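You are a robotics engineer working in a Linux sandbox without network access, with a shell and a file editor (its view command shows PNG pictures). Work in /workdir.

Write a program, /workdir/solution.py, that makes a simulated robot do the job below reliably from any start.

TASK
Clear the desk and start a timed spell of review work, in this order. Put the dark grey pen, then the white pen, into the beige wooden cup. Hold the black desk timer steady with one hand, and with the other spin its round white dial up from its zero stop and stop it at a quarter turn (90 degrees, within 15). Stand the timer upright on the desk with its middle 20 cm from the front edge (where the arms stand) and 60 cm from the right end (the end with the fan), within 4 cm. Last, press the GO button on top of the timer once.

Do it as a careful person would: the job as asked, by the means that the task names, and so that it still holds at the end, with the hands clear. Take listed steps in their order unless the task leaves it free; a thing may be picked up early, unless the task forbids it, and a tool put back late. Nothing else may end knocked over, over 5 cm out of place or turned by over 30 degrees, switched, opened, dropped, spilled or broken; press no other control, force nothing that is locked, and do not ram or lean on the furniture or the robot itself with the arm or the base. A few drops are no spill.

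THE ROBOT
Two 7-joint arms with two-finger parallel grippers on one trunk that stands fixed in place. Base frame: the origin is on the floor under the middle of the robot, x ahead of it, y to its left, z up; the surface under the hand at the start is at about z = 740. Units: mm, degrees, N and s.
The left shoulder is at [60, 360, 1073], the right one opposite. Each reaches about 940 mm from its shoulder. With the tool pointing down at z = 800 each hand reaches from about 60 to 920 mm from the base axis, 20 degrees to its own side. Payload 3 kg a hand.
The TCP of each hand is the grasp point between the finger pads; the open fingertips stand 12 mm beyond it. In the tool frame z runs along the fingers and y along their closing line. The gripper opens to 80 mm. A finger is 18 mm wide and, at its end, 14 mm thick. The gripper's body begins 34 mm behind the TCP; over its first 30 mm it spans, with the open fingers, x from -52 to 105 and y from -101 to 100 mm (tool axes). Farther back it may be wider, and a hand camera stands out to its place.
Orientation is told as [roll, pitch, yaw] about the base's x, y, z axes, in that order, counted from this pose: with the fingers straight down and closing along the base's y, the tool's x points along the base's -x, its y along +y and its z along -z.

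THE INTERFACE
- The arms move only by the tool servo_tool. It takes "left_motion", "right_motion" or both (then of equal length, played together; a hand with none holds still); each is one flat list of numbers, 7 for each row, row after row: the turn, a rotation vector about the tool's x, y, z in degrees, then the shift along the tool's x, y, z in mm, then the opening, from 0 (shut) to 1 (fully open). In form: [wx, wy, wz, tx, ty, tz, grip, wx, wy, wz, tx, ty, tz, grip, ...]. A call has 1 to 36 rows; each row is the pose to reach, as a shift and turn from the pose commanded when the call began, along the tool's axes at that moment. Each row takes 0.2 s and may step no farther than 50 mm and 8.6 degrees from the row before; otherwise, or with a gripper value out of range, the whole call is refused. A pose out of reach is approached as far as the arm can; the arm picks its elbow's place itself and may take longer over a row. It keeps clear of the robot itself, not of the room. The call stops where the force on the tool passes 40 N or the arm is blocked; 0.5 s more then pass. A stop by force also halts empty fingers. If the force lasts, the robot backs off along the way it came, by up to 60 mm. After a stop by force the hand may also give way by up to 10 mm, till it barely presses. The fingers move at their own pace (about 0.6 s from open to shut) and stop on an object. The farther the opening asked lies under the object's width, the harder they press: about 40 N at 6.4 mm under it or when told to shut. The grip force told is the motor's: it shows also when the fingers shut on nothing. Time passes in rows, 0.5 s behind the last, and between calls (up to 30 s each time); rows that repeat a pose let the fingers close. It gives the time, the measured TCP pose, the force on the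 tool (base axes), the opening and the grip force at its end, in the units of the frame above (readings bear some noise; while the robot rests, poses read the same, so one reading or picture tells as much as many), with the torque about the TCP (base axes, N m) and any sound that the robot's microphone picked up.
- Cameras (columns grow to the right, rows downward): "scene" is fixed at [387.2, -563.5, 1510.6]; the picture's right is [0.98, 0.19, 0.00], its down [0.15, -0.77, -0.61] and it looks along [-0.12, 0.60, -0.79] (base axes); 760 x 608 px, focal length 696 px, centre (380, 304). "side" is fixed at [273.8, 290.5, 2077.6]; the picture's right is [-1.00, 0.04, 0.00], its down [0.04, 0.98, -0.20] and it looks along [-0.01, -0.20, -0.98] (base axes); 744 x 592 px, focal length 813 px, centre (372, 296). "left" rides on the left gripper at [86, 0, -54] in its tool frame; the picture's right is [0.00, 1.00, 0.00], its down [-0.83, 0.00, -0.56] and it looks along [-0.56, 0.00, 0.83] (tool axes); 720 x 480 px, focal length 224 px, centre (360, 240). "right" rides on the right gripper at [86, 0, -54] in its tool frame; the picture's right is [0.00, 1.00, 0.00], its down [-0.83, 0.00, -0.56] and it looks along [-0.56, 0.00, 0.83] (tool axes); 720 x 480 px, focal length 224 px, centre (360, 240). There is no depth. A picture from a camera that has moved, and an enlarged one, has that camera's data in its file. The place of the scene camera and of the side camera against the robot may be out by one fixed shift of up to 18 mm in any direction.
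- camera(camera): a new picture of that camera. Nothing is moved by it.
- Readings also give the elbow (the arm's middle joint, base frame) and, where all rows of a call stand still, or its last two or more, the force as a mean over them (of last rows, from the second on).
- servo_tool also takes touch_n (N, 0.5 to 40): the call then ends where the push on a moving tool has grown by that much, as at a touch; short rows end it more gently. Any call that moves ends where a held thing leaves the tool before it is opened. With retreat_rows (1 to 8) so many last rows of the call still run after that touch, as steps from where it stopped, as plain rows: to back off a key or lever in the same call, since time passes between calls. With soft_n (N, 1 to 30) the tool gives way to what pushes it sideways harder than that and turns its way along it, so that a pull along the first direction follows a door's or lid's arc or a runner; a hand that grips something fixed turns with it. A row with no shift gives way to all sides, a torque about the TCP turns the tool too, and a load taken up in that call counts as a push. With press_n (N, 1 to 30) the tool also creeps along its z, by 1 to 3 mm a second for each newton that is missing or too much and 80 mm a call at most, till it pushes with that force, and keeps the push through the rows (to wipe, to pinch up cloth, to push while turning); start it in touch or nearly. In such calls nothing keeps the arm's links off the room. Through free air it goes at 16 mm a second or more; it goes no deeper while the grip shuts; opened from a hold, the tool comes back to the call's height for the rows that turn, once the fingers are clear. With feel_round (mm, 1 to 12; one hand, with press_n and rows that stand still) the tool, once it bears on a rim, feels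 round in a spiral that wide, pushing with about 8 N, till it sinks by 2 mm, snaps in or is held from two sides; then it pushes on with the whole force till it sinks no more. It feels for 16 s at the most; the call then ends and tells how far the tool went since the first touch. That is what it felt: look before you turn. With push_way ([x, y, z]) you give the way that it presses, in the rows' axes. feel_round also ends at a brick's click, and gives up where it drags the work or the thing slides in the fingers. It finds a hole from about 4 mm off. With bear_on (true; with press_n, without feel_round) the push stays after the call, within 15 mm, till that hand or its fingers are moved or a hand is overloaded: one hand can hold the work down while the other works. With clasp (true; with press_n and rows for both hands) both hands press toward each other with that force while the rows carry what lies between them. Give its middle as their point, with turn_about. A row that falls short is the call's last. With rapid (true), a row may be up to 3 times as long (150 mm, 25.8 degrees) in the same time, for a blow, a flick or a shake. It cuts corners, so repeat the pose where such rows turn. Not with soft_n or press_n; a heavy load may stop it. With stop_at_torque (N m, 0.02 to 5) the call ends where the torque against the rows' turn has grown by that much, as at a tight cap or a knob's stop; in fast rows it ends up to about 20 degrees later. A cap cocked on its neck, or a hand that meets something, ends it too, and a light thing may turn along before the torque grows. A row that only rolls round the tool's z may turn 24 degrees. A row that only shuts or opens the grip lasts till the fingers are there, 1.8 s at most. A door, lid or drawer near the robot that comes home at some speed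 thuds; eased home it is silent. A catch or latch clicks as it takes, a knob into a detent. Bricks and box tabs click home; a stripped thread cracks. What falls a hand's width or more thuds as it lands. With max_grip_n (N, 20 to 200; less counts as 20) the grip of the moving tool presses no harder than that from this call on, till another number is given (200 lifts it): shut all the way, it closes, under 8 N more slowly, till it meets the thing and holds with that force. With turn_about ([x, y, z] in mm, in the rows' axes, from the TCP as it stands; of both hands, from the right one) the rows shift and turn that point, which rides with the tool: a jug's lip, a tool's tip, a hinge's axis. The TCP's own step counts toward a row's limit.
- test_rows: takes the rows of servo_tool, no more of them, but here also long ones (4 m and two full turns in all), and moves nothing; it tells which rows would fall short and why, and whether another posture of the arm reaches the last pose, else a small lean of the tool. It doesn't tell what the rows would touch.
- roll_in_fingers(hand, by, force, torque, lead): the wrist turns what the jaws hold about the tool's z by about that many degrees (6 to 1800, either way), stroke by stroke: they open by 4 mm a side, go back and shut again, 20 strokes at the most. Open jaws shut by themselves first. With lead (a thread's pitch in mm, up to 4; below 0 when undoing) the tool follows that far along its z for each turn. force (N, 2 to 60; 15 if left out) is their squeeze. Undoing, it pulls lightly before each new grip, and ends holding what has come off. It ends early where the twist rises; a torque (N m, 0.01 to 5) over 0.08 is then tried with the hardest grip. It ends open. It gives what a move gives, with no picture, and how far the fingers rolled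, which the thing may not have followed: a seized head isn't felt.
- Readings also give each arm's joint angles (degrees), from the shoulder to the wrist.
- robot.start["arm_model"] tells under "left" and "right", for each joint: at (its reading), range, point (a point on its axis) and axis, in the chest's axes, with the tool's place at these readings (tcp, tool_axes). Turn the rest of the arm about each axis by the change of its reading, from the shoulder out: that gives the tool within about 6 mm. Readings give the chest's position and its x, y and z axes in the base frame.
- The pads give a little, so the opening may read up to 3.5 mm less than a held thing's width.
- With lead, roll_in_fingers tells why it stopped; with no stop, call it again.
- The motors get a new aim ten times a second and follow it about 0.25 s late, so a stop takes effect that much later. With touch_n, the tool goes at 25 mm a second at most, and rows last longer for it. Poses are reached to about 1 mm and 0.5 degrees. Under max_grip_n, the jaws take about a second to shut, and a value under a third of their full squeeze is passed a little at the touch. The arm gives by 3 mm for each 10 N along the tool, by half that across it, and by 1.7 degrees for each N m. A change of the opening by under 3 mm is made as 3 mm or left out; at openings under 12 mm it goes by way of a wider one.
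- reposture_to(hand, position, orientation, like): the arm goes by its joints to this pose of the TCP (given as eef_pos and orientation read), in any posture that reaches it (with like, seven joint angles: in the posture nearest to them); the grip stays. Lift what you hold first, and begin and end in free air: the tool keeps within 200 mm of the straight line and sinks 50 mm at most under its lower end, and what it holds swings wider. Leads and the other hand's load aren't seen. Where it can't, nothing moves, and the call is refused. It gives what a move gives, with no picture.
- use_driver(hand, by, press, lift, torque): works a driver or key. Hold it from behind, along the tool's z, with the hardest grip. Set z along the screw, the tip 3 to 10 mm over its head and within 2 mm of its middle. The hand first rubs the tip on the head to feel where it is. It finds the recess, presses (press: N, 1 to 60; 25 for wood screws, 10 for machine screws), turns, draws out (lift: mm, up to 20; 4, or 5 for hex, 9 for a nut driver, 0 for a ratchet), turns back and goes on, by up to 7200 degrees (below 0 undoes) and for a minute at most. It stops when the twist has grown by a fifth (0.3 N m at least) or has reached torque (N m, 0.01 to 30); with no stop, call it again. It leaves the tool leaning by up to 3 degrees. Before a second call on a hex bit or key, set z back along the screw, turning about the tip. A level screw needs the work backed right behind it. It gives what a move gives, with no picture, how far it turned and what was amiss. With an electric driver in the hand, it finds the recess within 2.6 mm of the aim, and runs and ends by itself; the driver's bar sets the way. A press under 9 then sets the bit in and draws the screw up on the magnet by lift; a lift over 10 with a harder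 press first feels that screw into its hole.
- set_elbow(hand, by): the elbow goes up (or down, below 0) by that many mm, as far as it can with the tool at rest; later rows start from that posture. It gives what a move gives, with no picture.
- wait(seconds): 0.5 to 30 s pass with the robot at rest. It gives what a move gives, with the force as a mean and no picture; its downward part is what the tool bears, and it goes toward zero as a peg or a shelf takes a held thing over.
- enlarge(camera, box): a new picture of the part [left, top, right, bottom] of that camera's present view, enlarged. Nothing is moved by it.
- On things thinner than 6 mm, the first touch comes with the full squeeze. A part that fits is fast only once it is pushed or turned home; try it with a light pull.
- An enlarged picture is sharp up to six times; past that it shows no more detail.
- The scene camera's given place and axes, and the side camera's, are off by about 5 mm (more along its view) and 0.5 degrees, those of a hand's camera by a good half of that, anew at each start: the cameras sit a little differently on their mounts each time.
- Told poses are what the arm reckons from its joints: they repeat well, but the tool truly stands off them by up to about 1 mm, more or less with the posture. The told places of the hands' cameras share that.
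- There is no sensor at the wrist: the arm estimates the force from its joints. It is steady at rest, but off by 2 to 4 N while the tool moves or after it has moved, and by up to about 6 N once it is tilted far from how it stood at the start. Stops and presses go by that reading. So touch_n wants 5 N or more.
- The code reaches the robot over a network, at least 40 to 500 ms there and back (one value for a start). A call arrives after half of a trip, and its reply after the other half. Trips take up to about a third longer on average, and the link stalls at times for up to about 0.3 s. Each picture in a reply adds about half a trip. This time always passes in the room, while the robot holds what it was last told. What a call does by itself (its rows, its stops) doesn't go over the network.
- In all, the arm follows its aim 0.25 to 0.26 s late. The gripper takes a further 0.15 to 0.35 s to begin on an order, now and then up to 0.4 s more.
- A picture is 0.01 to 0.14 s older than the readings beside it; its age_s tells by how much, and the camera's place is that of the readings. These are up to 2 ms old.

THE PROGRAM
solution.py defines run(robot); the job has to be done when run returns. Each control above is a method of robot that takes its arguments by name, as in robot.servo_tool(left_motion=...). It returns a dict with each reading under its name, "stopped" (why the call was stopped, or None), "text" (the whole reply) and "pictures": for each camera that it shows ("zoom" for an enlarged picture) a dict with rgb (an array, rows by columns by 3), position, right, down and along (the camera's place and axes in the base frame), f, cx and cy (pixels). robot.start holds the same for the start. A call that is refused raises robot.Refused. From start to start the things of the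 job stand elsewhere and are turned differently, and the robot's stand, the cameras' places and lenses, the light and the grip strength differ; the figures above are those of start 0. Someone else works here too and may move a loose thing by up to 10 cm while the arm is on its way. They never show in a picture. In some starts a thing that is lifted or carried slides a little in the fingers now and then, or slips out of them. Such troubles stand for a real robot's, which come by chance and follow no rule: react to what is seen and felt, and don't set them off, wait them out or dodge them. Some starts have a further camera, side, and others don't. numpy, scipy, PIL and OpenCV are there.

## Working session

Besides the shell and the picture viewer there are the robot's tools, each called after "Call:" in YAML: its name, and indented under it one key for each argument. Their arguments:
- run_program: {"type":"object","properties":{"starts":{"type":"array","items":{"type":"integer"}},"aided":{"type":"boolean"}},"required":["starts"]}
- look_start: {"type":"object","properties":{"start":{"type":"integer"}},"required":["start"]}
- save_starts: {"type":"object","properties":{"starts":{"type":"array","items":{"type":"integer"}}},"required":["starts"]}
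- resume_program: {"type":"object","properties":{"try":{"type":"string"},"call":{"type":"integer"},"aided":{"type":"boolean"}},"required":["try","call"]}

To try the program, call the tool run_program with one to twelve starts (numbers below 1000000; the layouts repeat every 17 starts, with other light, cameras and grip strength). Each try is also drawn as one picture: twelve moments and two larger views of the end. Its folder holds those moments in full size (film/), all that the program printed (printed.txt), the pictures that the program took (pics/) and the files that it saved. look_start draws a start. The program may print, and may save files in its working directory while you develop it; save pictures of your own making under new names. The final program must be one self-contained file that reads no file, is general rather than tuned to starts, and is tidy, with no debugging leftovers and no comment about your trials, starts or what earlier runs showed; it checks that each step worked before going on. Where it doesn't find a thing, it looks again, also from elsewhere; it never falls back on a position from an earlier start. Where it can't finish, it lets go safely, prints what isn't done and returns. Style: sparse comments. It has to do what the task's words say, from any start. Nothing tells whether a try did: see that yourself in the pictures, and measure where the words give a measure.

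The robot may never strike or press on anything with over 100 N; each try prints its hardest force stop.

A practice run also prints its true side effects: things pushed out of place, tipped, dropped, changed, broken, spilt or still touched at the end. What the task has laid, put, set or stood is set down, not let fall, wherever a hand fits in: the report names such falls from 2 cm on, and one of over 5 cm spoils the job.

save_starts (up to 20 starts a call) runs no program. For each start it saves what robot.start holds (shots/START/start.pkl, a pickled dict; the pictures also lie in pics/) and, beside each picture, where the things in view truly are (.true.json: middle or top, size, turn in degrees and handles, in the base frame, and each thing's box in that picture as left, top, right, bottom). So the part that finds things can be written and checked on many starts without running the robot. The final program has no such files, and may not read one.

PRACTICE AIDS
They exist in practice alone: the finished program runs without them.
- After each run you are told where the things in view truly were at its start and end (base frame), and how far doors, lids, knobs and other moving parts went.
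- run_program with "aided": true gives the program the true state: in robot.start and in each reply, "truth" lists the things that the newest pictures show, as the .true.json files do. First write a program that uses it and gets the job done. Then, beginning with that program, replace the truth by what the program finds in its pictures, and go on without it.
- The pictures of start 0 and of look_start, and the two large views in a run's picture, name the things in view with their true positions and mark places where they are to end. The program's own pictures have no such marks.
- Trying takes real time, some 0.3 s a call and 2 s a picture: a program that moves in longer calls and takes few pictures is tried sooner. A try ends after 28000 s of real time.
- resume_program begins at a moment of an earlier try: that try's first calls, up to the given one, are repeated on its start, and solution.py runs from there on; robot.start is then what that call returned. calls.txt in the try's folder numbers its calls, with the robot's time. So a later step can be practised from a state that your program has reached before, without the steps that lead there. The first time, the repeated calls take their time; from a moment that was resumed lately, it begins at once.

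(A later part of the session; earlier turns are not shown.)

```bash
cd /workdir/dev; cat a_head.py b_arm.py
```

```text
"""Pens into the cup, the timer's dial to a quarter turn, the timer to its place, GO."""
from collections import Counter, namedtuple
from contextlib import suppress

import cv2
import numpy as np
from scipy import ndimage
from scipy.spatial.transform import Rotation as Rot

DESK = 740.0
UP = np.array([0., 0., 1.])
HAND_DOWN = np.diag([-1., 1., -1.])
CAMERA = np.array([86., 0., -54.])

Pen = namedtuple('Pen', 'name length width dark least_score')
GREY_PEN = Pen('dark grey pen', 135., 8., True, 0.33)
WHITE_PEN = Pen('white pen', 122., 10., False, 0.6)
PENS = GREY_PEN, WHITE_PEN

CUP_RADIUS, CUP_INNER, CUP_HEIGHT, CUP_FLOOR = 31., 26., 85., 6.

# The timer's frame: origin under its middle, x toward the display's end, the face toward -y, z up.
TIMER_SIZE = np.array([125., 45., 83.])
TIMER_ROUNDING = 9.
DIAL = np.array([-28., -27., 44.])
DIAL_RADIUS, KNOB_RADIUS, KNOB_FRONT = 23.5, 11., -45.
BUTTON = np.array([30., 0., 85.])

DIAL_GOAL = 90.
GOAL_FROM_FRONT, GOAL_FROM_END = 200., 600.
WORK_DEPTH = 450.

# Places of the left and the right hand for a look over the whole desk.
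LOOKOUTS = [([370, 270, 1130], [370, -350, 1130]),
            ([430, 220, 1150], [420, -260, 1120]),
            ([400, 350, 1160], [390, -420, 1160])]


class Failed(Exception):
    """An attempt at a step came to nothing."""


class Slipped(Failed):
    """The held thing has left the fingers."""


# ---------------------------------------------------------------- geometry

def unit(v):
    v = np.asarray(v, float)
    return v / np.linalg.norm(v, axis=-1, keepdims=True)


def heading(degrees):
    a = np.radians(degrees)
    return np.stack([np.cos(a), np.sin(a), np.zeros_like(a)], -1)


def bearing(v):
    return np.degrees(np.arctan2(v[1], v[0]))


def wrap(degrees):
    return (degrees + 180) % 360 - 180


def pose(place=(0, 0, 0), turn=np.eye(3)):
    T = np.eye(4)
    T[:3, :3], T[:3, 3] = turn, place
    return T


def shift(*by):
    return pose(np.ravel(by))


def spin(axis, degrees):
    return pose(turn=Rot.from_euler(axis, degrees, degrees=True).as_matrix())


def frame(z, x):
    """Axes with this z, and an x as near as can be to the given one."""
    z = unit(z)
    x = unit(x - z * np.dot(x, z))
    return np.column_stack([x, np.cross(z, x), z])


def apply(T, points):
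    return np.asarray(points) @ T[:3, :3].T + T[:3, 3]


def difference(A, B):
    """Turn (degrees) and shift (mm) from pose A to pose B, in A's axes."""
    D = np.linalg.inv(A) @ B
    return Rot.from_matrix(D[:3, :3]).as_rotvec(degrees=True), D[:3, 3]


def apart(A, B):
    turn, move = difference(A, B)
    return np.linalg.norm(move), np.linalg.norm(turn)


def between(A, B, part):
    turn, move = difference(A, B)
    return A @ pose(move * part, Rot.from_rotvec(turn * part, degrees=True).as_matrix())


def line(A, B, count=5):
    return [between(A, B, part) for part in np.linspace(0, 1, count)]


def standing(place, yaw, height=0):
    return shift(place[0], place[1], DESK + height) @ spin('z', yaw)


def ring(radius, height, count=24):
    return radius * heading(np.arange(count) * 360 / count) + height * UP


def box_skin(box, step):
    grid = np.stack(np.meshgrid(*[np.linspace(a, b, int((b - a) / step) + 2) for a, b in box], indexing='ij'), -1)
    outside = np.ones(grid.shape[:3], bool)
    outside[1:-1, 1:-1, 1:-1] = False
    return grid[outside]


def hand_boxes(gap):
    """Fingers (the first four), body, back box, camera, stalk and wrist, as limits along the tool's axes."""
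    g = gap / 2
    return np.array([[-9, 9, g, g + 14, -7, 12], [-9, 9, -g - 14, -g, -7, 12],
                     [-11, 11, g + 4, g + 25, -34, -7], [-11, 11, -g - 25, -g - 4, -34, -7],
                     [-21, 21, -102, 102, -126, -34], [-52, -21, -18, 18, -82, -44],
                     [74, 111, -14, 14, -83, -48], [21, 74, -6, 6, -98, -70],
                     [-46, 46, -46, 46, -260, -92], [-70, 0, 20, 92, -155, -108]], float).reshape(-1, 3, 2)


def hand_skin(gap, step=12):
    return np.vstack([box_skin(box, step) for box in hand_boxes(gap)])


def box_distance(boxes, points):
    beyond = np.maximum(boxes[:, None, :, 0] - points, points - boxes[:, None, :, 1])
    return np.sqrt((np.maximum(beyond, 0) ** 2).sum(2).min(initial=1e6))


def segment(a, b, step=5):
    return np.linspace(a, b, int(np.linalg.norm(np.subtract(b, a)) / step) + 2)


def pen_ends(pen, T):
    return apply(T, np.outer([-0.5, 0.5], [pen.length, 0, 0]))


def nearest(a, b):
    return np.linalg.norm(a[:, None] - b, axis=2).min(initial=1e3)


TIMER_BOX = np.column_stack([-TIMER_SIZE * [.5, .5, 0], TIMER_SIZE * [.5, .5, 1]])
DIAL_BOX = np.array([DIAL[0] + [-KNOB_RADIUS, KNOB_RADIUS] * np.ones(2), [KNOB_FRONT, TIMER_BOX[1, 0]],
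                     DIAL[2] + [-KNOB_RADIUS, KNOB_RADIUS] * np.ones(2)])
TIMER_SKIN = np.vstack([box_skin(TIMER_BOX, 12), box_skin(DIAL_BOX, 12)])
CUP_SKIN = np.vstack([ring(CUP_RADIUS, z) for z in np.linspace(0, CUP_HEIGHT, 8)])


# ---------------------------------------------------------------- arms

class Chain:
    """Kinematics of one arm, for many postures at once."""

    def __init__(self, start, side):
        model = start['arm_model'][side]
        origin, axes = np.array(start['chest position']), np.array(start['chest axes'])
        self.at = np.array(model['at'])
        self.low, self.high = np.array(model['range']).T
        self.points = origin + np.array(model['point']) @ axes
        self.axes = unit(np.array(model['axis']) @ axes)
        tool = np.array(model['tool_axes']) @ axes
        self.tool = pose(origin + np.array(model['tcp']) @ axes, frame(tool[2], tool[0]))

    def forward(self, q):
        """Tool poses, joint places and joint axes."""
        T = np.tile(np.eye(4), (len(q), 1, 1))
        points, axes = [], []
        for i in range(7):
            points.append(T[:, :3, :3] @ self.points[i] + T[:, :3, 3])
            axes.append(T[:, :3, :3] @ self.axes[i])
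            turn = Rot.from_rotvec(np.radians(q[:, i] - self.at[i])[:, None] * self.axes[i])
            T[:, :3, :3] = T[:, :3, :3] @ turn.as_matrix()
            T[:, :3, 3] = points[-1] - T[:, :3, :3] @ self.points[i]
        return T @ self.tool, np.stack(points, 1), np.stack(axes, 1)

    def seed(self, poses):
        out = poses[:, :3, 3] - 200 * poses[:, :3, 2] - self.points[0]
        q = np.tile([0., 0., 0., 120., 0., 60., 0.], (len(poses), 1))
        q[:, 0] = bearing(out.T) * self.axes[0, 2]
        tools, _, axes = self.forward(q)
        twist = Rot.from_matrix(poses[:, :3, :3] @ tools[:, :3, :3].transpose(0, 2, 1)).as_quat()
        roll = 2 * np.degrees(np.arctan2((twist[:, :3] * axes[:, 6]).sum(1), twist[:, 3]))
        middle = (self.low[6] + self.high[6]) / 2
        q[:, 6] = np.clip(middle + wrap(roll - middle), self.low[6], self.high[6])
        return q

    def inverse(self, poses, q, rounds):
        """Elbow-up postures near q, and their ease: degrees to a joint limit or a singularity, -1 if out of reach."""
        for k in range(rounds):
            tools, points, axes = self.forward(q)
            turn = Rot.from_matrix(poses[:, :3, :3] @ tools[:, :3, :3].transpose(0, 2, 1)).as_rotvec()
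            miss = np.hstack([(poses[:, :3, 3] - tools[:, :3, 3]) / 300, turn])
            Jt = np.concatenate([np.cross(axes, tools[:, None, :3, 3] - points) / 300, axes], 2)
            J = Jt.transpose(0, 2, 1)
            relax = np.maximum(self.low + 30 - q, 0) - np.maximum(q - self.high + 30, 0)
            relax -= q * [0, 0, 0.4, 0, 0.05, 0, 0]
            relax = np.radians(relax)[..., None] * (0.5 if k < rounds - 4 else 0)
            step = Jt @ np.linalg.solve(J @ Jt + 1e-3 * np.eye(6), miss[..., None] - J @ relax) + relax
            step = np.degrees(step[..., 0])
            q = np.clip(q + step / np.maximum(1, np.abs(step).max(1, keepdims=True) / 25), self.low, self.high)
        ease = np.minimum(np.minimum(q - self.low, self.high - q).min(1), 110 * np.linalg.svd(J, compute_uv=False)[:, -1])
        return q, np.where(np.abs(miss).max(1) < 0.005, ease, -1)

    def track(self, paths, q=None):
        """Postures along each path of poses, and each path's least ease."""
        paths = np.asarray(paths)
        if q is None:
            q = self.inverse(paths[:, 0], self.seed(paths[:, 0]), 30)[0]
        q = np.broadcast_to(q, (len(paths), 7))
        postures, eases = [], []
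        for k in range(paths.shape[1]):
            q, ease = self.inverse(paths[:, k], q, 10)
            postures.append(q)
            eases.append(ease)
        return np.stack(postures, 1), np.min(eases, 0)


class Arm:
    def __init__(self, robot, side, readings):
        self.robot, self.side, self.readings = robot, side, readings
        self.sign = 1 if side == 'left' else -1
        self.chain = Chain(robot.start, side)
        self.opening = min(self.gap, 80.)
        self.load = None
        picture = robot.start['pictures'][side]
        self.camera_axes = self.tool[:3, :3].T @ np.column_stack([picture['right'], picture['down'], picture['along']])
        self.focus, self.picture_size = picture['f'], np.array(picture['rgb'].shape[1::-1])
        self.white, self.camera_error = None, np.zeros(3)

    @property
    def tool(self):
        turn = Rot.from_euler('xyz', self.readings[self.side + '_orientation'], degrees=True).as_matrix()
        return pose(self.readings[self.side + '_eef_pos'], turn @ HAND_DOWN)

    @property
    def joints(self):
        return np.array(self.readings[self.side + '_joint angles'], float)

    @property
    def gap(self):
        return self.readings[self.side + '_finger_gap']

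    def holds(self, width):
        return abs(self.gap - width) < 4 and self.readings[self.side + '_finger_force'] > 8

    def elbow(self, q):
        return self.chain.forward(q[None])[1][0, 3]

    def links(self, q):
        """Centres of balls of about 68 mm radius that cover wrist and forearm."""
        points = self.chain.forward(np.atleast_2d(q))[1]
        return points[:, 4, None] + np.array([0, .15, .3, .5])[:, None] * (points[:, 3] - points[:, 4])[:, None]

    def room(self, poses, postures, obstacles, gap, load=()):
        """Least distance of hand, load and forearm from the obstacles, and of hand and forearm from the desk."""
        boxes = np.concatenate([hand_boxes(gap), np.reshape(load, (-1, 3, 2))])
        corners = np.vstack([box_skin(box, 1e3) for box in hand_boxes(gap)[4:]])
        columns = segment(*(self.chain.points[0] * [1, -1, 0] + np.outer([DESK, DESK + 650], UP)), 50)
        least = 1e3
        for T, balls in zip(poses, self.links(postures)):
            near = obstacles[np.linalg.norm(obstacles - apply(T, [0, 0, -70]), axis=1) < 260]
            least = min(least, box_distance(boxes, (near - T[:3, 3]) @ T[:3, :3]), apply(T, corners)[:, 2].min() - DESK,
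                        nearest(balls, obstacles) - 68, balls[:, 2].min() - 68 - DESK, nearest(balls, columns) - 290)
        return least

    def send(self, poses, **options):
        start = self.tool
        rows = [[*np.concatenate(difference(start, T)), self.opening / 80] for T in poses]
        reply = self.robot.servo_tool(**{self.side + '_motion': np.ravel(rows).tolist()}, **options)
        self.readings.update(reply)
        if 'left the tool' in (reply['stopped'] or ''):
            raise Slipped('it slipped out of the fingers')
        return reply

    def follow(self, path, mm=40, degrees=8, **options):
        """Goes through the poses, easing in and out, and returns why it was stopped, or None."""
        path = [self.tool, *path]
        steps = [max(np.divide(apart(A, B), (mm, degrees))) + 1e-6 for A, B in zip(path, path[1:])]
        marks = np.concatenate([[0], np.cumsum(steps)])
        count = int(np.ceil(marks[-1])) + (2 if marks[-1] > 0.3 else 0)
        pace = np.minimum(np.minimum(np.arange(count) + 1, count - np.arange(count)) / 3, 1)
        spots = np.interp(np.cumsum(pace) / pace.sum() * marks[-1], marks, np.arange(len(path)))
        poses = [between(path[k], path[k + 1], spot - k) for spot in spots for k in [min(int(spot), len(path) - 2)]]
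        while poses:
            count = 1
            while count < min(36, len(poses)) and apart(self.tool, poses[count])[1] < 160:
                count += 1
            reply = self.send(poses[:count], **options)
            if reply['stopped']:
                return reply['stopped']
            distance, angle = apart(self.tool, poses[count - 1])
            if distance > 8 or angle > 3:
                return 'the arm fell short'
            poses = poses[count:]
        return None

    def go(self, *path, **options):
        stopped = self.follow(path, **options)
        if stopped:
            raise Failed(f'the {self.side} arm did not get through: {stopped}')

    def grip(self, opening, **options):
        self.opening = float(opening)
        self.send([self.tool], **options)

    def rise(self, by):
        self.follow([shift(0, 0, by) @ self.tool])

    def look(self):
        """The first picture, taken over the desk with open fingers, also tells the camera's colour cast and place."""
        picture = self.robot.camera(camera=self.side)['pictures'][self.side]
        if self.white is None:
            self.white = np.median(picture['rgb'][130:250, 250:470], axis=(0, 1))
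            self.camera_error = camera_error(View(picture, self))
        return View(picture, self)

    def look_closely(self, target, radius):
        local = (apply(np.linalg.inv(self.tool), target) - CAMERA) @ self.camera_axes
        half = self.picture_size / 2 / np.clip(self.picture_size[1] / 2 * local[2] / (self.focus * radius), 1, 6)
        middle = np.clip(self.picture_size / 2 + self.focus * local[:2] / local[2], half, self.picture_size - half)
        box = np.round([*(middle - half), *(middle + half)]).astype(int).tolist()
        return View(self.robot.enlarge(camera=self.side, box=box)['pictures']['zoom'], self)
```

```bash
cd /workdir/dev; cat c_vision.py
```

```text
# ---------------------------------------------------------------- sight

class View:
    """A picture from a hand's camera, scaled so that the desk is 1, with NaN where that hand hides the room."""

    def __init__(self, picture, arm):
        self.tool = arm.tool
        self.place = picture['position'] + self.tool[:3, :3] @ arm.camera_error
        self.axes = np.column_stack([picture['right'], picture['down'], picture['along']])
        self.f, self.centre = picture['f'], np.array([picture['cx'], picture['cy']]) - 0.5
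        self.rgb = (picture['rgb'] / arm.white).astype(np.float32)
        self.light = self.rgb.mean(2)
        self.tone = np.log(self.light + 0.1)
        self.whole = self.tone.copy()
        self.warmth = (self.rgb[..., 0] - self.rgb[..., 2]) / (self.light + 0.15)
        boxes = hand_boxes(arm.gap)
        for parts in (boxes[[0, 2]], boxes[[1, 3]], [[[-21, 21], [-102, 102], [-60, -34]]]):
            self.hide(apply(self.tool, np.vstack([box_skin(box, 1e3) for box in parts])), 2)

    def project(self, points):
        local = (points - self.place) @ self.axes
        return self.centre + self.f * local[..., :2] / np.maximum(local[..., 2:], 1)

    def hide(self, points, margin):
        mask = np.zeros(self.light.shape, np.uint8)
        cv2.fillConvexPoly(mask, cv2.convexHull(np.clip(self.project(points), -3e4, 3e4).round().astype(np.int32)), 1)
        mask = cv2.dilate(mask, np.ones((2 * margin + 1,) * 2, np.uint8)) > 0
        self.light[mask] = self.tone[mask] = self.warmth[mask] = np.nan

    def sample(self, channel, points):
        spots = self.project(points).astype(np.float32).reshape(-1, points.shape[-2], 2)
        return cv2.remap(getattr(self, channel), spots, None, cv2.INTER_LINEAR, borderValue=np.nan).reshape(points.shape[:-1])

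    def steps(self, channel, outline, poses, width):
        """For each pose of a thing, by how much the picture's inside exceeds its outside along the outline."""
        points, normals = outline
        width = np.maximum(width, 1.2 / self.f * (apply(poses[len(poses) // 2], points) - self.place) @ self.axes[:, 2:])
        inner, outer = (self.sample(channel, (points + way * width * normals) @ poses[:, :3, :3].transpose(0, 2, 1)
                                    + poses[:, None, :3, 3]) for way in (-1, 1))
        return inner - outer


def first(items):
    return items[0]


def mean_seen(values, axis=-1, least=1):
    seen = np.isfinite(values)
    return np.where(seen, values, 0).sum(axis) / np.maximum(seen.sum(axis), least)


def polygon_outline(corners, eye, count):
    """Evenly spaced points on an open polygon as seen from the eye, and their normals to its left."""
    arc = np.concatenate([[0], np.cumsum(np.linalg.norm(np.diff(unit(corners - eye), axis=0), axis=1) + 1e-9)])
    marks = np.linspace(0, arc[-1], count + 1)
    points = np.column_stack([np.interp(marks, arc, column) for column in corners.T])
    middles = (points[1:] + points[:-1]) / 2
    return middles, unit(np.cross(np.diff(points, axis=0), middles - eye))


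def convex(cloud):
    def outline(eye):
        local = (cloud - eye) @ frame(cloud.mean(0) - eye, [0.3, 0.5, 0.8])
        hull = cv2.convexHull(np.float32(local[:, :2] / np.maximum(local[:, 2:], 1)), returnPoints=False)[:, 0]
        return polygon_outline(cloud[[*hull, hull[0]]], eye, 100)
    return outline


def moves(reach, count):
    """A grid of small motions within these limits: turns about x, y, z, then shifts along them."""
    grid = np.stack(np.meshgrid(*[np.linspace(-r, r, count if r else 1) for r in reach], indexing='ij'), -1).reshape(-1, 6)
    poses = np.tile(np.eye(4), (len(grid), 1, 1))
    poses[:, :3, :3], poses[:, :3, 3] = Rot.from_rotvec(grid[:, :3], degrees=True).as_matrix(), grid[:, 3:]
    return poses


def fit(views, channel, outline, worth, T, reach, pivot=np.eye(4), count=7, widest=9):
    """Moves a thing, coarse to fine, till its outline lies on edges; returns the edges' mean worth and the pose."""
    reach = np.array(reach, float)
    while True:
        poses = T @ pivot @ moves(reach, count) @ np.linalg.inv(pivot)
        width = 1.6 * reach[3:].max() / (count - 1)
        steps = np.hstack([view.steps(channel, outline(apply(np.linalg.inv(T), view.place)), poses, min(width, widest))
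                           for view in views])
        scores = mean_seen(worth(steps), least=0.3 * steps.shape[1])
        T = poses[np.argmax(scores)]
        if width < 0.25:
            return scores.max(), T
        reach *= 2.8 / (count - 1)


PAD = np.array([[8.7, 41, 9.8], [8.7, 50, 9.8], [8.7, 50.2, -5.4], [8.7, 49, -5.4], [-8.7, 49, -5.4], [-8.7, 41, -5.4]])


def camera_error(view):
    """By how much the camera is off its told place, from where it sees the black pads of the open fingers."""
    def outline(eye):
        sides = polygon_outline(PAD, eye, 50), polygon_outline(PAD[::-1] * [1, -1, 1], eye, 50)
        return np.concatenate(sides, 1)
    T = fit([view], 'whole', outline, lambda step: np.tanh(-step), view.tool, [0, 0, 0, 9, 9, 9], count=11)[1]
    return -difference(view.tool, T)[1]


class Desk:
    def __init__(self, front, end):
        self.front, self.end = front, end
        self.goal = np.array([front + GOAL_FROM_FRONT, end + GOAL_FROM_END, DESK])

    def grid(self, step, height, depth=400):
        xs, ys = self.front + np.arange(step, depth, step), np.arange(self.end + step, 800, step)
        return np.stack(np.broadcast_arrays(xs[:, None], ys, DESK + height), -1)


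def find_edge(views, start, out, along):
    """Distance from a place on the desk to the first long straight edge in the direction `out`."""
    distances = np.arange(0, 520, 1.)
    profiles = []
    for slant in np.radians(np.arange(-3, 3.1, 0.5)):
        points = start + distances[:, None, None] * out + along[:, None] * (np.cross(UP, out) + slant * out)
        steps = [ndimage.gaussian_filter1d(view.sample('light', points), 2, axis=0, order=1) for view in views]
        profiles.append(np.max([np.median(np.nan_to_num(np.abs(step)), 1) for step in steps], 0))
    strength = np.max(profiles, 0)
    rise = np.argmax(strength > 0.012)
    return distances[rise + np.argmax(strength[rise:rise + 10])] if rise else None


def find_desk(views):
    """The x of the desk's front edge and the y of its right end."""
    inside = np.array([560., 0., DESK])
    front = find_edge(views, inside, np.array([-1., 0., 0.]), np.arange(-450, 451, 6.))
    if front is not None:
        end = find_edge(views, inside - [front - 190, 380, 0], np.array([0., -1., 0.]), np.arange(-180, 181, 3.))
        if end is not None:
            return Desk(inside[0] - front, -380 - end)


def peaks(scores, places, count, apart_cells):
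    scores = np.nan_to_num(scores, nan=-9)
    tops = np.argwhere(scores == ndimage.maximum_filter(scores, 2 * apart_cells + 1))
    return [places[tuple(top)] for top in sorted(tops, key=lambda top: -scores[tuple(top)])[:count]]


def footprints(views, desk, channel, sign, size):
    """Likely places of a thing that is high in this channel (or low, with sign -1), from its foot to some way up."""
    layers = [np.fmin.reduce([sign * view.sample(channel, desk.grid(5, z)) for view in views]) for z in (8, 22, 36)]
    blob = np.minimum.reduce(layers)
    blob = np.where(np.isfinite(blob), blob, np.nanmedian(blob))
    return peaks(ndimage.gaussian_filter(blob, size / 20), desk.grid(5, 0), 5, 8)


def rounded_box(box, radius):
    ball = unit(box_skin([[-1, 1]] * 3, 0.6)) * radius
    corners = box_skin(box + [radius, -radius], 1e3)
    return np.vstack([corner + ball[(ball * (corner - box.mean(1)) >= 0).all(1)] for corner in corners])


TIMER_OUTLINE = convex(rounded_box(TIMER_BOX, TIMER_ROUNDING))
CUP_OUTLINE = convex(np.vstack([ring(CUP_RADIUS, z, 48) for z in (1, CUP_HEIGHT - 1)]))
DIAL_FACE = DIAL + np.vstack([ring(r, 0, 12) for r in (15, 20)])[:, [0, 2, 1]]
BUTTON_FACE = BUTTON + np.vstack([ring(r, 0, 12) for r in (3, 6, 9)])


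def fit_timer(views, T, reach, **options):
    return fit(views, 'light', TIMER_OUTLINE, lambda step: np.tanh(-2 * step), T, reach, **options)


def fit_cup(views, place, reach):
    score, T = fit(views, 'warmth', CUP_OUTLINE, lambda step: np.tanh(5 * step), shift(place), [0, 0, 0, reach, reach, 0])
    return score, T[:3, 3]


def marks_seen(views, T):
    """Above 0 where the timer is seen to bear its dial and its GO ring as this pose has them, below 0 where not."""
    total = 0
    for view in views:
        for points, normal, light, weight in ((DIAL_FACE, [0, -1, 0], 0.4, 1), (BUTTON_FACE, UP, 0.2, 2)):
            facing = unit(apply(np.linalg.inv(T), view.place) - points[0]) @ normal
            total += weight * max(0, facing - 0.2) * mean_seen(np.minimum(view.sample('light', apply(T, points)), 0.7) - light)
    return total


def find_timer(views, desk):
    """How well the timer is seen, and its pose, be it upright, flat or on end."""
    rests = np.eye(4), shift(0, 41.5, 22.5) @ spin('x', 90), shift(41.5, 0, 62.5) @ spin('y', -90)
    score, T = max((fit_timer(views, standing(place, yaw) @ rest, [0, 0, 30, 24, 24, 0], pivot=np.linalg.inv(rest))
                    for place in footprints(views, desk, 'light', -1, 60) for rest in rests for yaw in (0, 60, 120)), key=first)
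    ways = [T] if T[2, 2] > 0.9 else [T, T @ shift(0, 0, TIMER_SIZE[2]) @ spin('y', 180)]
    return score, max((way @ spin('z', turn) for way in ways for turn in (0, 180)), key=lambda T: marks_seen(views, T))


def find_cup(views, desk):
    return max((fit_cup(views, place, 20) for place in footprints(views, desk, 'warmth', 1, 60)), key=first)


def find_clutter(views, desk):
    """Points of the dark or coloured things that stand on the desk, and of a fence before its crowded back."""
    for view in views:
        view.foreign = cv2.dilate(np.float32((view.light < 0.5) | (np.abs(view.warmth) > 0.3)), np.ones((3, 3)))
    points, solid = [], True
    for height in range(14, 130, 14):
        grid = desk.grid(12, height, WORK_DEPTH)
        solid &= np.all([view.sample('foreign', grid) > 0.5 for view in views], 0)
        points.append(grid[solid])
    fence = [desk.grid(45, height, WORK_DEPTH + 1)[-1] for height in range(20, 260, 45)]
    return np.vstack(points + fence)


def pen_outline(pen, count=60):
    """The pen's frame: origin in its middle, x toward the clicker. Points on the two sides come in mirrored order."""
    profile = np.array([[0, .06, 0], [11, .56, 0], [25.5, 1, 0], [pen.length - 9.5, 1, .3], [pen.length - 7.5, .6, .6],
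                        [pen.length - 1.2, .6, .2], [pen.length, 0, .4]])
    places, (radii, bulges) = profile[:, 0] - pen.length / 2, profile[:, 1:].T * pen.width / 2

    def outline(eye):
        axis = np.outer(places + bulges * np.abs(places - eye[0]) / np.hypot(*eye[1:]), [1, 0, 0])
        side = np.outer(radii, unit(np.cross([1, 0, 0], eye)))
        return np.concatenate([polygon_outline(axis - side, eye, count), polygon_outline((axis + side)[::-1], eye, count)], 1)
    return outline


def fit_lying_pen(view, pen, T, reach):
    def worth(step):
        worths = np.tanh((-2 if pen.dark else 7) * step)
        cone = np.r_[:5, -5:0]
        worths[:, cone] = np.abs(worths[:, cone])
        return worths
    score, T = max((fit([view], 'tone', pen_outline(pen), worth, standing(T[:3, 3], bearing(T[:3, 0]) + turn, pen.width / 2),
                        reach, count=15, widest=2) for turn in (0, 180)), key=first)
    too_pale = pen.dark and mean_seen(view.sample('light', segment(*pen_ends(pen, T)))) > 0.68
    return 0 if too_pale else score, T


def fit_held_pen(view, pen, grip, lifted):
    """Tool pose in the frame of a gripped pen. Once lifted, it turns about the pads more readily than it slides."""
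    slope = np.abs(ndimage.gaussian_filter(np.log(view.rgb + 0.1), (1, 0.7, 0), order=(0, 1, 0))).max(2)
    view.crest = slope / (ndimage.maximum_filter1d(slope, 7) + 0.01)

    def agreement(poses, near, low=-np.inf, high=np.inf):
        scores = []
        for girth in (0.88, 0.94, 1, 1.06):
            points = pen_outline(pen._replace(width=pen.width * girth), 140)(apply(np.linalg.inv(near), view.place))[0]
            points = points[(points[:, 0] > low) & (points[:, 0] < high)]
            crests = view.sample('crest', points @ poses[:, :3, :3].transpose(0, 2, 1) + poses[:, None, :3, 3])
            scores.append(mean_seen(crests * crests[:, ::-1], least=len(points)))
        return np.max(scores, 0)

    if lifted:
        slides, turns = [a.ravel() for a in np.meshgrid(np.arange(-24, 25, 2), np.arange(-50, 51))]
        costs = 0.06 * (slides != 0) + 0.05 * ((turns != 0) | (slides != 0)) + 0.002 * np.abs(slides) + 0.001 * np.abs(turns)
    else:
        slides = np.arange(-20, 20.1, 0.5)
        turns, costs = 0 * slides, 0.004 * np.abs(slides)
    pads = apply(grip, [0, 0, 4]) * [1, 0, 0]
    options = np.array([shift(pads) @ spin('y', turn) @ shift([slide, 0, 0] - pads) for slide, turn in zip(slides, turns)])
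    best = T = view.tool @ np.linalg.inv(grip)
    for reach in (1, 0.3):
        poses = best @ moves([0, 0, 3.5 * reach, 0, 4.5 * reach, 0], 31)
        aligned = poses[agreement(poses, best).argmax()]
        T = aligned @ np.linalg.inv(best) @ T
        parts = {}, {'high': 24 - pen.length / 2}, {'low': pen.length / 2 - 13}
        scores = np.mean([agreement(T @ options, aligned, **part) for part in parts], 0)
        k = np.argmax(scores - costs)
        best = T @ options[k]
    return scores[k], np.linalg.inv(best) @ view.tool


def streaks(views, desk):
    """Poses of the pen-sized streaks that stand out most from a smooth desk."""
    step = 2.5
    grid = desk.grid(step, 5)
    cells = np.stack(np.mgrid[-42:43, -42:43], -1) * step
    yaws = np.arange(0, 180, 6)
    scores = np.zeros((len(yaws), *grid.shape[:2]), np.float32)
    for view in views:
        light = view.sample('light', grid)
        light[:3] = light[:, :3] = np.nan
        slopes = np.nan_to_num([ndimage.gaussian_filter(light, 1, order=order, truncate=2) for order in ((1, 0), (0, 1))])
        for score, along in zip(scores, heading(yaws)[:, :2]):
            across = np.float32([-along[1], along[0]])
            lengthwise, sideways = np.abs(cells @ along), np.abs(cells @ across)
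            distance = np.hypot(np.maximum(lengthwise - 60, 0), sideways)
            thread, band, around = (kernel / kernel.sum() for kernel in (
                np.maximum(0, step - sideways) * (lengthwise < 52), (sideways < 9) & (lengthwise < 4), (distance > 20) & (distance < 42)))
            inside = cv2.filter2D(np.abs(cv2.filter2D(np.tensordot(across, slopes, 1), -1, thread)), -1, band)
            np.maximum(score, inside / (cv2.filter2D(np.hypot(*slopes), -1, around) + 0.006), out=score)
    found = np.dstack([grid[..., :2], yaws[scores.argmax(0)]])
    return [standing(best, best[2]) for best in peaks(scores.max(0), found, 6, 10)]


def fit_held_timer(view, grip):
    """Tool pose in the frame of the held timer."""
    T = view.tool @ np.linalg.inv(grip)
    found = [fit_timer([view], T, reach, pivot=shift(grip[:3, 3])) for reach in ([0, 6, 0, 6, 3, 6], [0, 24, 0, 24, 0, 24])]
    score, T = fit_timer([view], max(found, key=first)[1], [1.5, 3, 1.5, 3, 3, 3], pivot=shift(grip[:3, 3]), count=4)
    return score, np.linalg.inv(T) @ view.tool


def fit_dial(views, T, reach):
    """How well the dial's disc is seen, and the timer's pose that suits it."""
    disc = convex(np.vstack([DIAL + ring(DIAL_RADIUS, y, 48)[:, [0, 2, 1]] for y in (0, 4)]))
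    return fit(views, 'light', disc, lambda step: np.tanh(3 * step), T, [0, 0, 0, *reach], count=9)


def dial_angle(views, T):
    """Where the dial's orange mark stands, in degrees clockwise from the top; None if it is not seen."""
    angles = np.arange(-30, 330, 0.5)
    spokes = DIAL + heading(angles)[:, None, [1, 2, 0]] * np.linspace(14.5, 20.5, 7)[:, None]
    orange = np.max([mean_seen(view.sample('warmth', apply(T, spokes))) for view in views], 0)
    orange = ndimage.gaussian_filter1d(orange - np.median(orange), 4, mode='wrap')
    return angles[np.argmax(orange)] if orange.max() > 0.1 else None


def fit_pen_in_cup(view, pen, cup):
    """How much of this pen is seen in the cup from above, and its ends from the middle of the cup's foot."""
    floor = np.vstack([np.zeros(3), ring(8, 0, 6), ring(15, 0, 12), ring(22, 0, 18)]) + CUP_FLOOR * UP
    mouth = np.vstack([ring(8, 0, 12), ring(15, 0, 24), ring(22, 0, 72)]) + CUP_HEIGHT * UP
    feet = np.repeat(floor, len(mouth), 0)
    axes = unit(np.tile(mouth, (len(floor), 1)) - feet)
    points = cup + feet[:, None] + axes[:, None] * np.linspace(45, pen.length - 12, 24)[:, None]
    across = np.cross(axes[:, None], unit(points - view.place))
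    extent = np.linalg.norm(across, axis=2)

    def likeness(by):
        light, warmth = (view.sample(channel, points + by * pen.width * across / extent[..., None]) for channel in ('light', 'warmth'))
        return np.clip((0.35 - warmth) / 0.2, 0, 1) * np.clip((0.7 - light if pen.dark else light - 0.4) / 0.15, 0, 1)

    inside = np.minimum(likeness(-0.25), likeness(0.25))
    evidence = inside * (1.2 - np.minimum(likeness(-0.8), likeness(0.8))) - 0.4 * (1 - inside)
    scores = np.nan_to_num(evidence * extent).mean(1)
    k = np.argmax(scores)
    return scores[k], feet[k] + np.outer([0, pen.length], axes[k])
```

```bash
cd /workdir/dev; sed -n 1,345p d_job.py
```

```text
# ---------------------------------------------------------------- the job

def pen_grip(pen, lying, toward, end, lean):
    """Tool pose that pinches a lying pen near one end, fingertips on the desk, with the other end about `toward`."""
    along = lying[:3, 0] * np.sign(lying[:3, 0] @ toward)
    s, c = np.sin(np.radians(lean)), np.cos(np.radians(lean))
    place = lying[:3, 3] - along * (pen.length / 2 - end)
    return pose([*place[:2], DESK + 12 * c + 9 * s + 0.6], frame(along * s - UP * c, along))


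def held_ends(pen, grip):
    """The far and the near end of a held pen, in the tool's frame."""
    return pen_ends(pen, np.linalg.inv(grip))[::1 if grip[0, 3] > 0 else -1]


def bounds(ends):
    return np.column_stack([ends.min(0) - 5, ends.max(0) + 5])


def timer_grip(at, lean, camera_side):
    """Tool pose, in the timer's frame, that holds it from above and beside the dial."""
    return pose([at, 0, 60], frame([-np.sin(np.radians(lean)), 0, -np.cos(np.radians(lean))], [-camera_side, 0, 0]))


def knob_grip(roll, away=0):
    """Tool pose, in the timer's frame, on the knob; rolls from 0 to 90 keep it off the holding hand."""
    return pose([DIAL[0], KNOB_FRONT - 1 - away, DIAL[2]], frame([0, 1, 0], [0, 0, -1])) @ spin('z', roll + 5)


def button_touch(yaw, side):
    """Tool pose, in the timer's frame, with a corner of the shut fingers on the button, which is narrower than they."""
    return pose(BUTTON, frame(-UP, heading(yaw))) @ spin('y', 16) @ spin('x', 14 * side) @ shift(8, -12 * side, -12)


def camera_pose(place, target, yaw):
    """Tool pose that puts the hand's camera at this place, with the target in the free part of its picture."""
    return pose(place, frame(np.subtract(target, place), heading(yaw) + 0.01 * UP)) @ spin('y', 14) @ shift(-CAMERA)


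def carry_path(A, B, height, long_way):
    """Poses of the timer from A to B, upright and at a height over the desk in between."""
    turn = wrap(bearing(B[:3, 0]) - bearing(A[:3, 0]))
    if long_way:
        turn -= np.copysign(360, turn)
    way = [standing(A[:2, 3] + part * (B[:2, 3] - A[:2, 3]), bearing(A[:3, 0]) + part * turn, height)
           for part in np.linspace(0, 1, 13)]
    return [A, between(A, way[0], 0.5), *way, between(way[-1], B, 0.5), B]


def merit(room, ease):
    """Worth of a plan by its clearance and its ease; minus infinity where either is too small."""
    return min(room, 25) + min(ease, 25) if room >= 6 and ease >= 6 else -np.inf


class Job:
    def __init__(self, robot):
        self.robot = robot
        self.readings = dict(robot.start)
        self.arms = [Arm(robot, side, self.readings) for side in ('left', 'right')]
        self.desk = self.cup = self.timer = None
        self.clutter = np.zeros((0, 3))
        self.lying, self.in_cup = {}, {}
        self.dial_set = self.started = False
        self.tried = Counter()
        self.setbacks = 0

    def other(self, arm):
        return self.arms[1 - self.arms.index(arm)]

    def park_pose(self, arm):
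        return pose([340, 720 * arm.sign, DESK + 400], HAND_DOWN)

    def obstacles(self, *without):
        found = [self.clutter] + [segment(*pen_ends(pen, T)) for pen, T in self.lying.items() if pen not in without]
        if self.timer is not None and 'timer' not in without:
            found.append(apply(self.timer, TIMER_SKIN))
        if self.cup is not None and 'cup' not in without:
            found.append(self.cup + CUP_SKIN)
            found += [self.cup + segment(*ends) for ends in self.in_cup.values()]
        return np.vstack(found)

    def body(self, arm):
        balls = arm.links(arm.joints)[0][:, None] + 68 * unit(box_skin([[-1, 1]] * 3, 1.5))
        return np.vstack([apply(arm.tool, hand_skin(arm.gap, 20)), *balls])

    def travel(self, arm, goal, posture=None, load=(), without=(), mm=40):
        """Swings the arm to a pose, over whatever stands in the way."""
        if posture is None:
            postures, ease = arm.chain.track([[goal]])
            if ease[0] < 0:
                raise Failed('that place is out of reach')
            posture = postures[0, 0]
        postures = np.linspace(arm.joints, posture, 25)
        path = arm.chain.forward(postures)[0]
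        path[0], path[-1] = arm.tool, goal
        obstacles = np.vstack([self.obstacles(*without), self.body(self.other(arm))])
        rooms = [arm.room([T], [q], obstacles, arm.opening, load) for T, q in ((path[0], postures[0]), (goal, posture))]
        for floor in DESK + np.arange(0, 420, 40):
            raised = np.array([shift(0, 0, max(0, floor - T[2, 3])) @ T for T in path])
            lifted = arm.chain.inverse(raised, postures, 6)[0]
            if arm.room(raised, lifted, obstacles, arm.opening, load) >= min(25, min(rooms) - 3):
                break
        else:
            raise Failed('there is no clear way')
        stopped = arm.follow([*raised, goal], mm=mm)
        if stopped not in (None, 'the arm fell short'):
            raise Failed(f'the {arm.side} arm was stopped: {stopped}')
        if stopped:
            self.reposture(arm, goal, posture)
        elif goal[2, 3] > DESK + 330 and np.linalg.norm(arm.elbow(arm.joints) - arm.elbow(posture)) > 200:
            with suppress(self.robot.Refused):
                self.reposture(arm, goal, posture)

    def reposture(self, arm, goal, posture):
        """Where the rows lead the arm into a dead end, it goes by its joints, high over the desk."""
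        arm.rise(max(0, DESK + 330 - arm.tool[2, 3]))
        high = shift(0, 0, max(0, DESK + 330 - goal[2, 3])) @ goal
        angles = Rot.from_matrix(high[:3, :3] @ HAND_DOWN).as_euler('xyz', degrees=True)
        self.readings.update(self.robot.reposture_to(hand=arm.side, position=high[:3, 3].tolist(),
                                                     orientation=angles.tolist(), like=posture.tolist()))
        arm.go(goal)

    def park(self, arm):
        if apart(arm.tool, self.park_pose(arm))[0] > 20:
            self.travel(arm, self.park_pose(arm), mm=48)

    def best_path(self, arms, paths, gap, without):
        """Of these short paths, the one that suits one of the arms best: the arm, the path and its first posture."""
        obstacles = self.obstacles(*without)
        plans = [(merit(arm.room(path, q, obstacles, gap), ease) - np.abs(q[0] - arm.joints).max() / 30, arm, path, q[0])
                 for arm in arms for path, q, ease in zip(paths, *arm.chain.track(paths)) if ease >= 6]
        best = max(plans, key=first, default=(-np.inf,))
        if best[0] == -np.inf:
            raise Failed('no hand gets there')
        return best[1:]

    def visit(self, paths, gap, *without):
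        arm, path, posture = self.best_path(self.arms, np.array(paths), gap, without)
        self.park(self.other(arm))
        arm.opening = gap
        self.travel(arm, path[0], posture)
        return arm, path

    # ------------------------------------------------------------ looking over the desk

    def hide_things(self, view):
        view.hide(apply(self.timer, TIMER_SKIN), 4)
        for points in (CUP_SKIN, *[np.vstack(ends[:, None] + ring(12, 0, 6)) for ends in self.in_cup.values()]):
            view.hide(self.cup + points, 4)

    def find_pens(self, views, pens):
        """Takes a close look at each likely streak, till the pens are plainly seen."""
        best = {pen: (pen.least_score, None) for pen in pens}
        for T in streaks(views, self.desk) if pens else ():
            points = segment(*pen_ends(GREY_PEN, T))
            sights = [np.isfinite(view.sample('light', points)).mean() / np.linalg.norm(view.place - T[:3, 3]) for view in views]
            view = self.arms[np.argmax(sights)].look_closely(T[:3, 3], 110)
            self.hide_things(view)
            best = {pen: max(best[pen], fit_lying_pen(view, pen, T, [0, 0, 9, 30, 14, 0]), key=first) for pen in pens}
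            if all(best[pen][0] > pen.least_score + 0.12 for pen in pens):
                break
        return {pen: T for pen, (_, T) in best.items() if T is not None}

    def look_over_desk(self):
        places = dict(zip(self.arms, LOOKOUTS[self.setbacks % len(LOOKOUTS)]))
        for arm in sorted(self.arms, key=lambda arm: arm.sign * arm.tool[1, 3]):
            if arm.load is None:
                arm.opening = 80
            self.travel(arm, pose(places[arm], HAND_DOWN), mm=48)
        views = [arm.look() for arm in self.arms]
        self.desk = self.desk or find_desk(views)
        if self.desk is None:
            raise Failed("the desk's edges are not seen")
        return views

    def survey(self):
        """Finds the timer, the cup, the pens on the desk and what else stands about."""
        views = self.look_over_desk()
        (timer_seen, timer), (cup_seen, cup) = find_timer(views, self.desk), find_cup(views, self.desk)
        if timer_seen < 0.35 or cup_seen < 0.32:
            raise Failed('the timer or the cup is not seen')
        self.timer, self.cup = timer, cup
        for view in views:
            self.hide_things(view)
        if not any(arm.load for arm in self.arms):
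            self.lying = self.find_pens(views, [pen for pen in PENS if pen not in self.in_cup])
            for view in views:
                for pen, T in self.lying.items():
                    view.hide(pen_ends(pen, T), 6)
            self.clutter = find_clutter(views, self.desk)

    # ------------------------------------------------------------ pens

    def pen_grips(self, pen, ends, leans):
        """Free grips on the lying pen, best first: score, arm, the grip's figures and the posture above it."""
        lying = self.lying[pen]
        obstacles = self.obstacles(pen)
        options = [(way * lying[:3, 0], end, lean) for way in (1, -1) for end in ends for lean in leans]
        paths = np.array([[shift(0, 0, z) @ pen_grip(pen, lying, *option) for z in (70, 35, 0)] for option in options])
        plans = []
        for arm in self.arms:
            for (toward, end, lean), path, q, ease in zip(options, paths, *arm.chain.track(paths)):
                if ease >= 6:
                    score = merit(arm.room(path, q, obstacles, 28), ease) - abs(lean - 30) / 3 - end / 3
                    score += arm.sign * (lying[1, 3] + self.cup[1]) / 50 - 12 * self.tried[pen, arm.side, toward[0] > 0]
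                    plans.append((score, arm, (toward, end, lean), q[0]))
        return sorted((plan for plan in plans if plan[0] > -np.inf), key=first, reverse=True)

    def plan_pen(self, pen):
        """Best grip from which the pen can go into the cup, or None."""
        lying = self.lying[pen]
        best = (-np.inf,)
        for score, arm, option, q in self.pen_grips(pen, (24, 32), (40, 30, 18, 5)):
            if score + 60 > best[0]:
                grip = np.linalg.inv(lying) @ pen_grip(pen, lying, *option)
                score += min(60, self.plan_insertion(arm, held_ends(pen, grip))[0])
                if score > best[0]:
                    best = score, arm, option, q
        return best[1:] or None

    def plan_insertion(self, arm, ends):
        """Best way into the cup for a pen whose low and top end lie so in the hand: score, path and first posture."""
        axis = unit(ends[0] - ends[1])
        lowest = np.clip(CUP_HEIGHT + 27 - ends[0] @ axis, CUP_FLOOR + 4, CUP_FLOOR + 16)
        others = np.vstack([np.zeros((0, 3)), *[segment(*other, 3) for other in self.in_cup.values()]])
        offsets = np.vstack([np.zeros(3), ring(11, 0, 8)])
        slacks, paths = [], []
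        for azimuth in range(0, 360, 20):
            for tilt in (8, 16):
                down = -heading(azimuth) * np.sin(np.radians(tilt)) - UP * np.cos(np.radians(tilt))
                turn = frame(down, heading(azimuth)) @ frame(axis, UP).T
                heights = np.linspace(155, lowest, 37)
                ways = offsets[:, None] + 65 * UP + np.outer(heights - 65, down / down[2])
                rooms = [min(CUP_INNER - 5 - np.linalg.norm(way[heights < CUP_HEIGHT, :2], axis=1).max(),
                             nearest(way, others) - 9) for way in ways]
                slacks.append(min(max(rooms), 12))
                paths.append([pose(self.cup + tip - turn @ ends[0], turn) for tip in ways[np.argmax(rooms), [0, 13, 24, 36]]])
        obstacles = np.vstack([self.obstacles('cup'), self.cup + others])
        bonuses = 1.6 * np.array(slacks)
        if not self.in_cup:
            # The pen will lean away from the hand, so either hand should be able to come the same way next.
            bonuses += np.minimum(self.other(arm).chain.track(np.array(paths)[:, -1:])[1] - 25, 0) / 2
        best = -np.inf, None, None
        for bonus, path, q, ease in zip(bonuses, paths, *arm.chain.track(paths)):
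            if merit(25, ease) + bonus > best[0]:
                room = min(arm.room(path, q, obstacles, 26), 2 * arm.room(path[-1:], q[-1:], self.cup + CUP_SKIN, 26))
                if merit(room, ease) + bonus > best[0]:
                    best = merit(room, ease) + bonus, path, q[0]
        return best

    def check_pen(self, arm, pen, reach):
        score, lying = fit_lying_pen(arm.look(), pen, self.lying[pen], reach)
        if score < 0.8 * pen.least_score or np.linalg.norm(lying[:3, 3] - self.lying[pen][:3, 3]) > 1.3 * reach[3]:
            raise Failed(f'the {pen.name} is not where it was')
        self.lying[pen] = lying

    def take_pen(self, pen, arm, option, posture):
        self.tried[pen, arm.side, option[0][0] > 0] += 1
        self.park(self.other(arm))
        arm.opening = 28
        self.travel(arm, shift(0, 0, 70) @ pen_grip(pen, self.lying[pen], *option), posture)
        self.check_pen(arm, pen, [0, 0, 7, 18, 10, 0])
        arm.go(shift(0, 0, 25) @ pen_grip(pen, self.lying[pen], *option))
        self.check_pen(arm, pen, [0, 0, 4, 10, 4, 0])
        goal = pen_grip(pen, self.lying[pen], *option)
        arm.follow([shift(0, 0, 15) @ goal, shift(0, 0, 5) @ goal], mm=5, touch_n=7)
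        if arm.tool[2, 3] < goal[2, 3] + 7:
            arm.follow([shift(0, 0, -2.5) @ goal], mm=0.6, touch_n=5)
        if arm.tool[2, 3] > goal[2, 3] + 4:
            raise Failed('the hand met something above the pen')
        arm.rise(0.7)
        arm.grip(0)
        if not arm.holds(pen.width - 1):
            raise Failed('the fingers missed the pen')
        meant = np.linalg.inv(self.lying[pen]) @ arm.tool
        score, grip = fit_held_pen(arm.look(), pen, meant, lifted=False)
        if score < 0.15 or abs(grip[0, 3] - meant[0, 3]) > 12:
            raise Failed('the pen was caught in the wrong place')
        arm.load = pen, grip
        del self.lying[pen]
        arm.go(shift(0, 0, 100) @ arm.tool, mm=25)

    def pen_shifted(self, arm):
        """Sees anew how the pen sits in the hand."""
        pen, was = arm.load
        if not arm.holds(pen.width - 1):
            raise Slipped('the pen is no longer in the fingers')
        score, grip = fit_held_pen(arm.look(), pen, was, lifted=True)
        if score > 0.15:
            arm.load = pen, grip
        return np.linalg.norm(held_ends(*arm.load)[0] - held_ends(pen, was)[0]) > 5

    def cup_in(self, view):
        """The cup's place as this view shows it, or None if it is not where it was."""
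        score, cup = fit_cup([view], self.cup, 12)
        return cup if score > 0.15 and np.linalg.norm(cup - self.cup) < 12 else None

    def insert_pen(self, arm):
        """One try at lowering the held pen to the cup's floor; tells whether it stands there."""
        self.pen_shifted(arm)
        ends = held_ends(*arm.load)
        _, path, posture = self.plan_insertion(arm, ends)
        if path is None:
            raise Failed('there is no way into the cup')
        self.park(self.other(arm))
        self.travel(arm, path[0], posture, bounds(ends), mm=30)
        if self.pen_shifted(arm):
            return False
        path = shift(path[0][:3, :3] @ (ends[0] - held_ends(*arm.load)[0])) @ np.array(path)
        for goal, leeway in zip(path[1:], (4, 4, 12)):
            arm.follow([goal], mm=5, touch_n=5)
            if apart(arm.tool, goal)[0] > leeway or self.cup_in(arm.look()) is None:
                break
        else:
            return True
        arm.go(path[0], mm=20)
        self.survey()
        return False

    def lay_pen_down(self, arm):
        """Lays the held pen in the open."""
        self.pen_shifted(arm)
        pen, grip = arm.load
        obstacles = self.obstacles()
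        spots = [self.desk.goal + [x, y, 0] for x in (-100, -50) for y in range(-300, 401, 50)]
        spots.sort(key=lambda spot: np.linalg.norm(spot - arm.tool[:3, 3]) / 5 - min(nearest(spot[None], obstacles), 200))
        tools = [standing(spot, yaw, pen.width / 2) @ grip for spot in spots[:4] for yaw in range(0, 360, 30)]
        sunk = max(0, DESK - apply(tools[0], hand_skin(arm.gap))[:, 2].min())
        paths = np.array([[shift(0, 0, sunk + z) @ T for z in (60, 8, -2)] for T in tools])
        _, path, posture = self.best_path([arm], paths, 28, ())
        self.park(self.other(arm))
        self.travel(arm, path[0], posture, bounds(held_ends(pen, grip)), mm=30)
        arm.go(path[1], mm=15)
        arm.follow([path[2]], mm=0.6, touch_n=5)
        arm.grip(28)
        arm.load = None
        arm.rise(80)

    def free_pen(self, pen):
        """A pen that can't be taken by an end is laid elsewhere first, or the timer is moved from beside it."""
        grips = self.pen_grips(pen, (18, 30, 45, 60), (50, 35, 20, 0))
        if grips:
            self.take_pen(pen, *grips[0][1:])
            self.lay_pen_down(grips[0][1])
        else:
```

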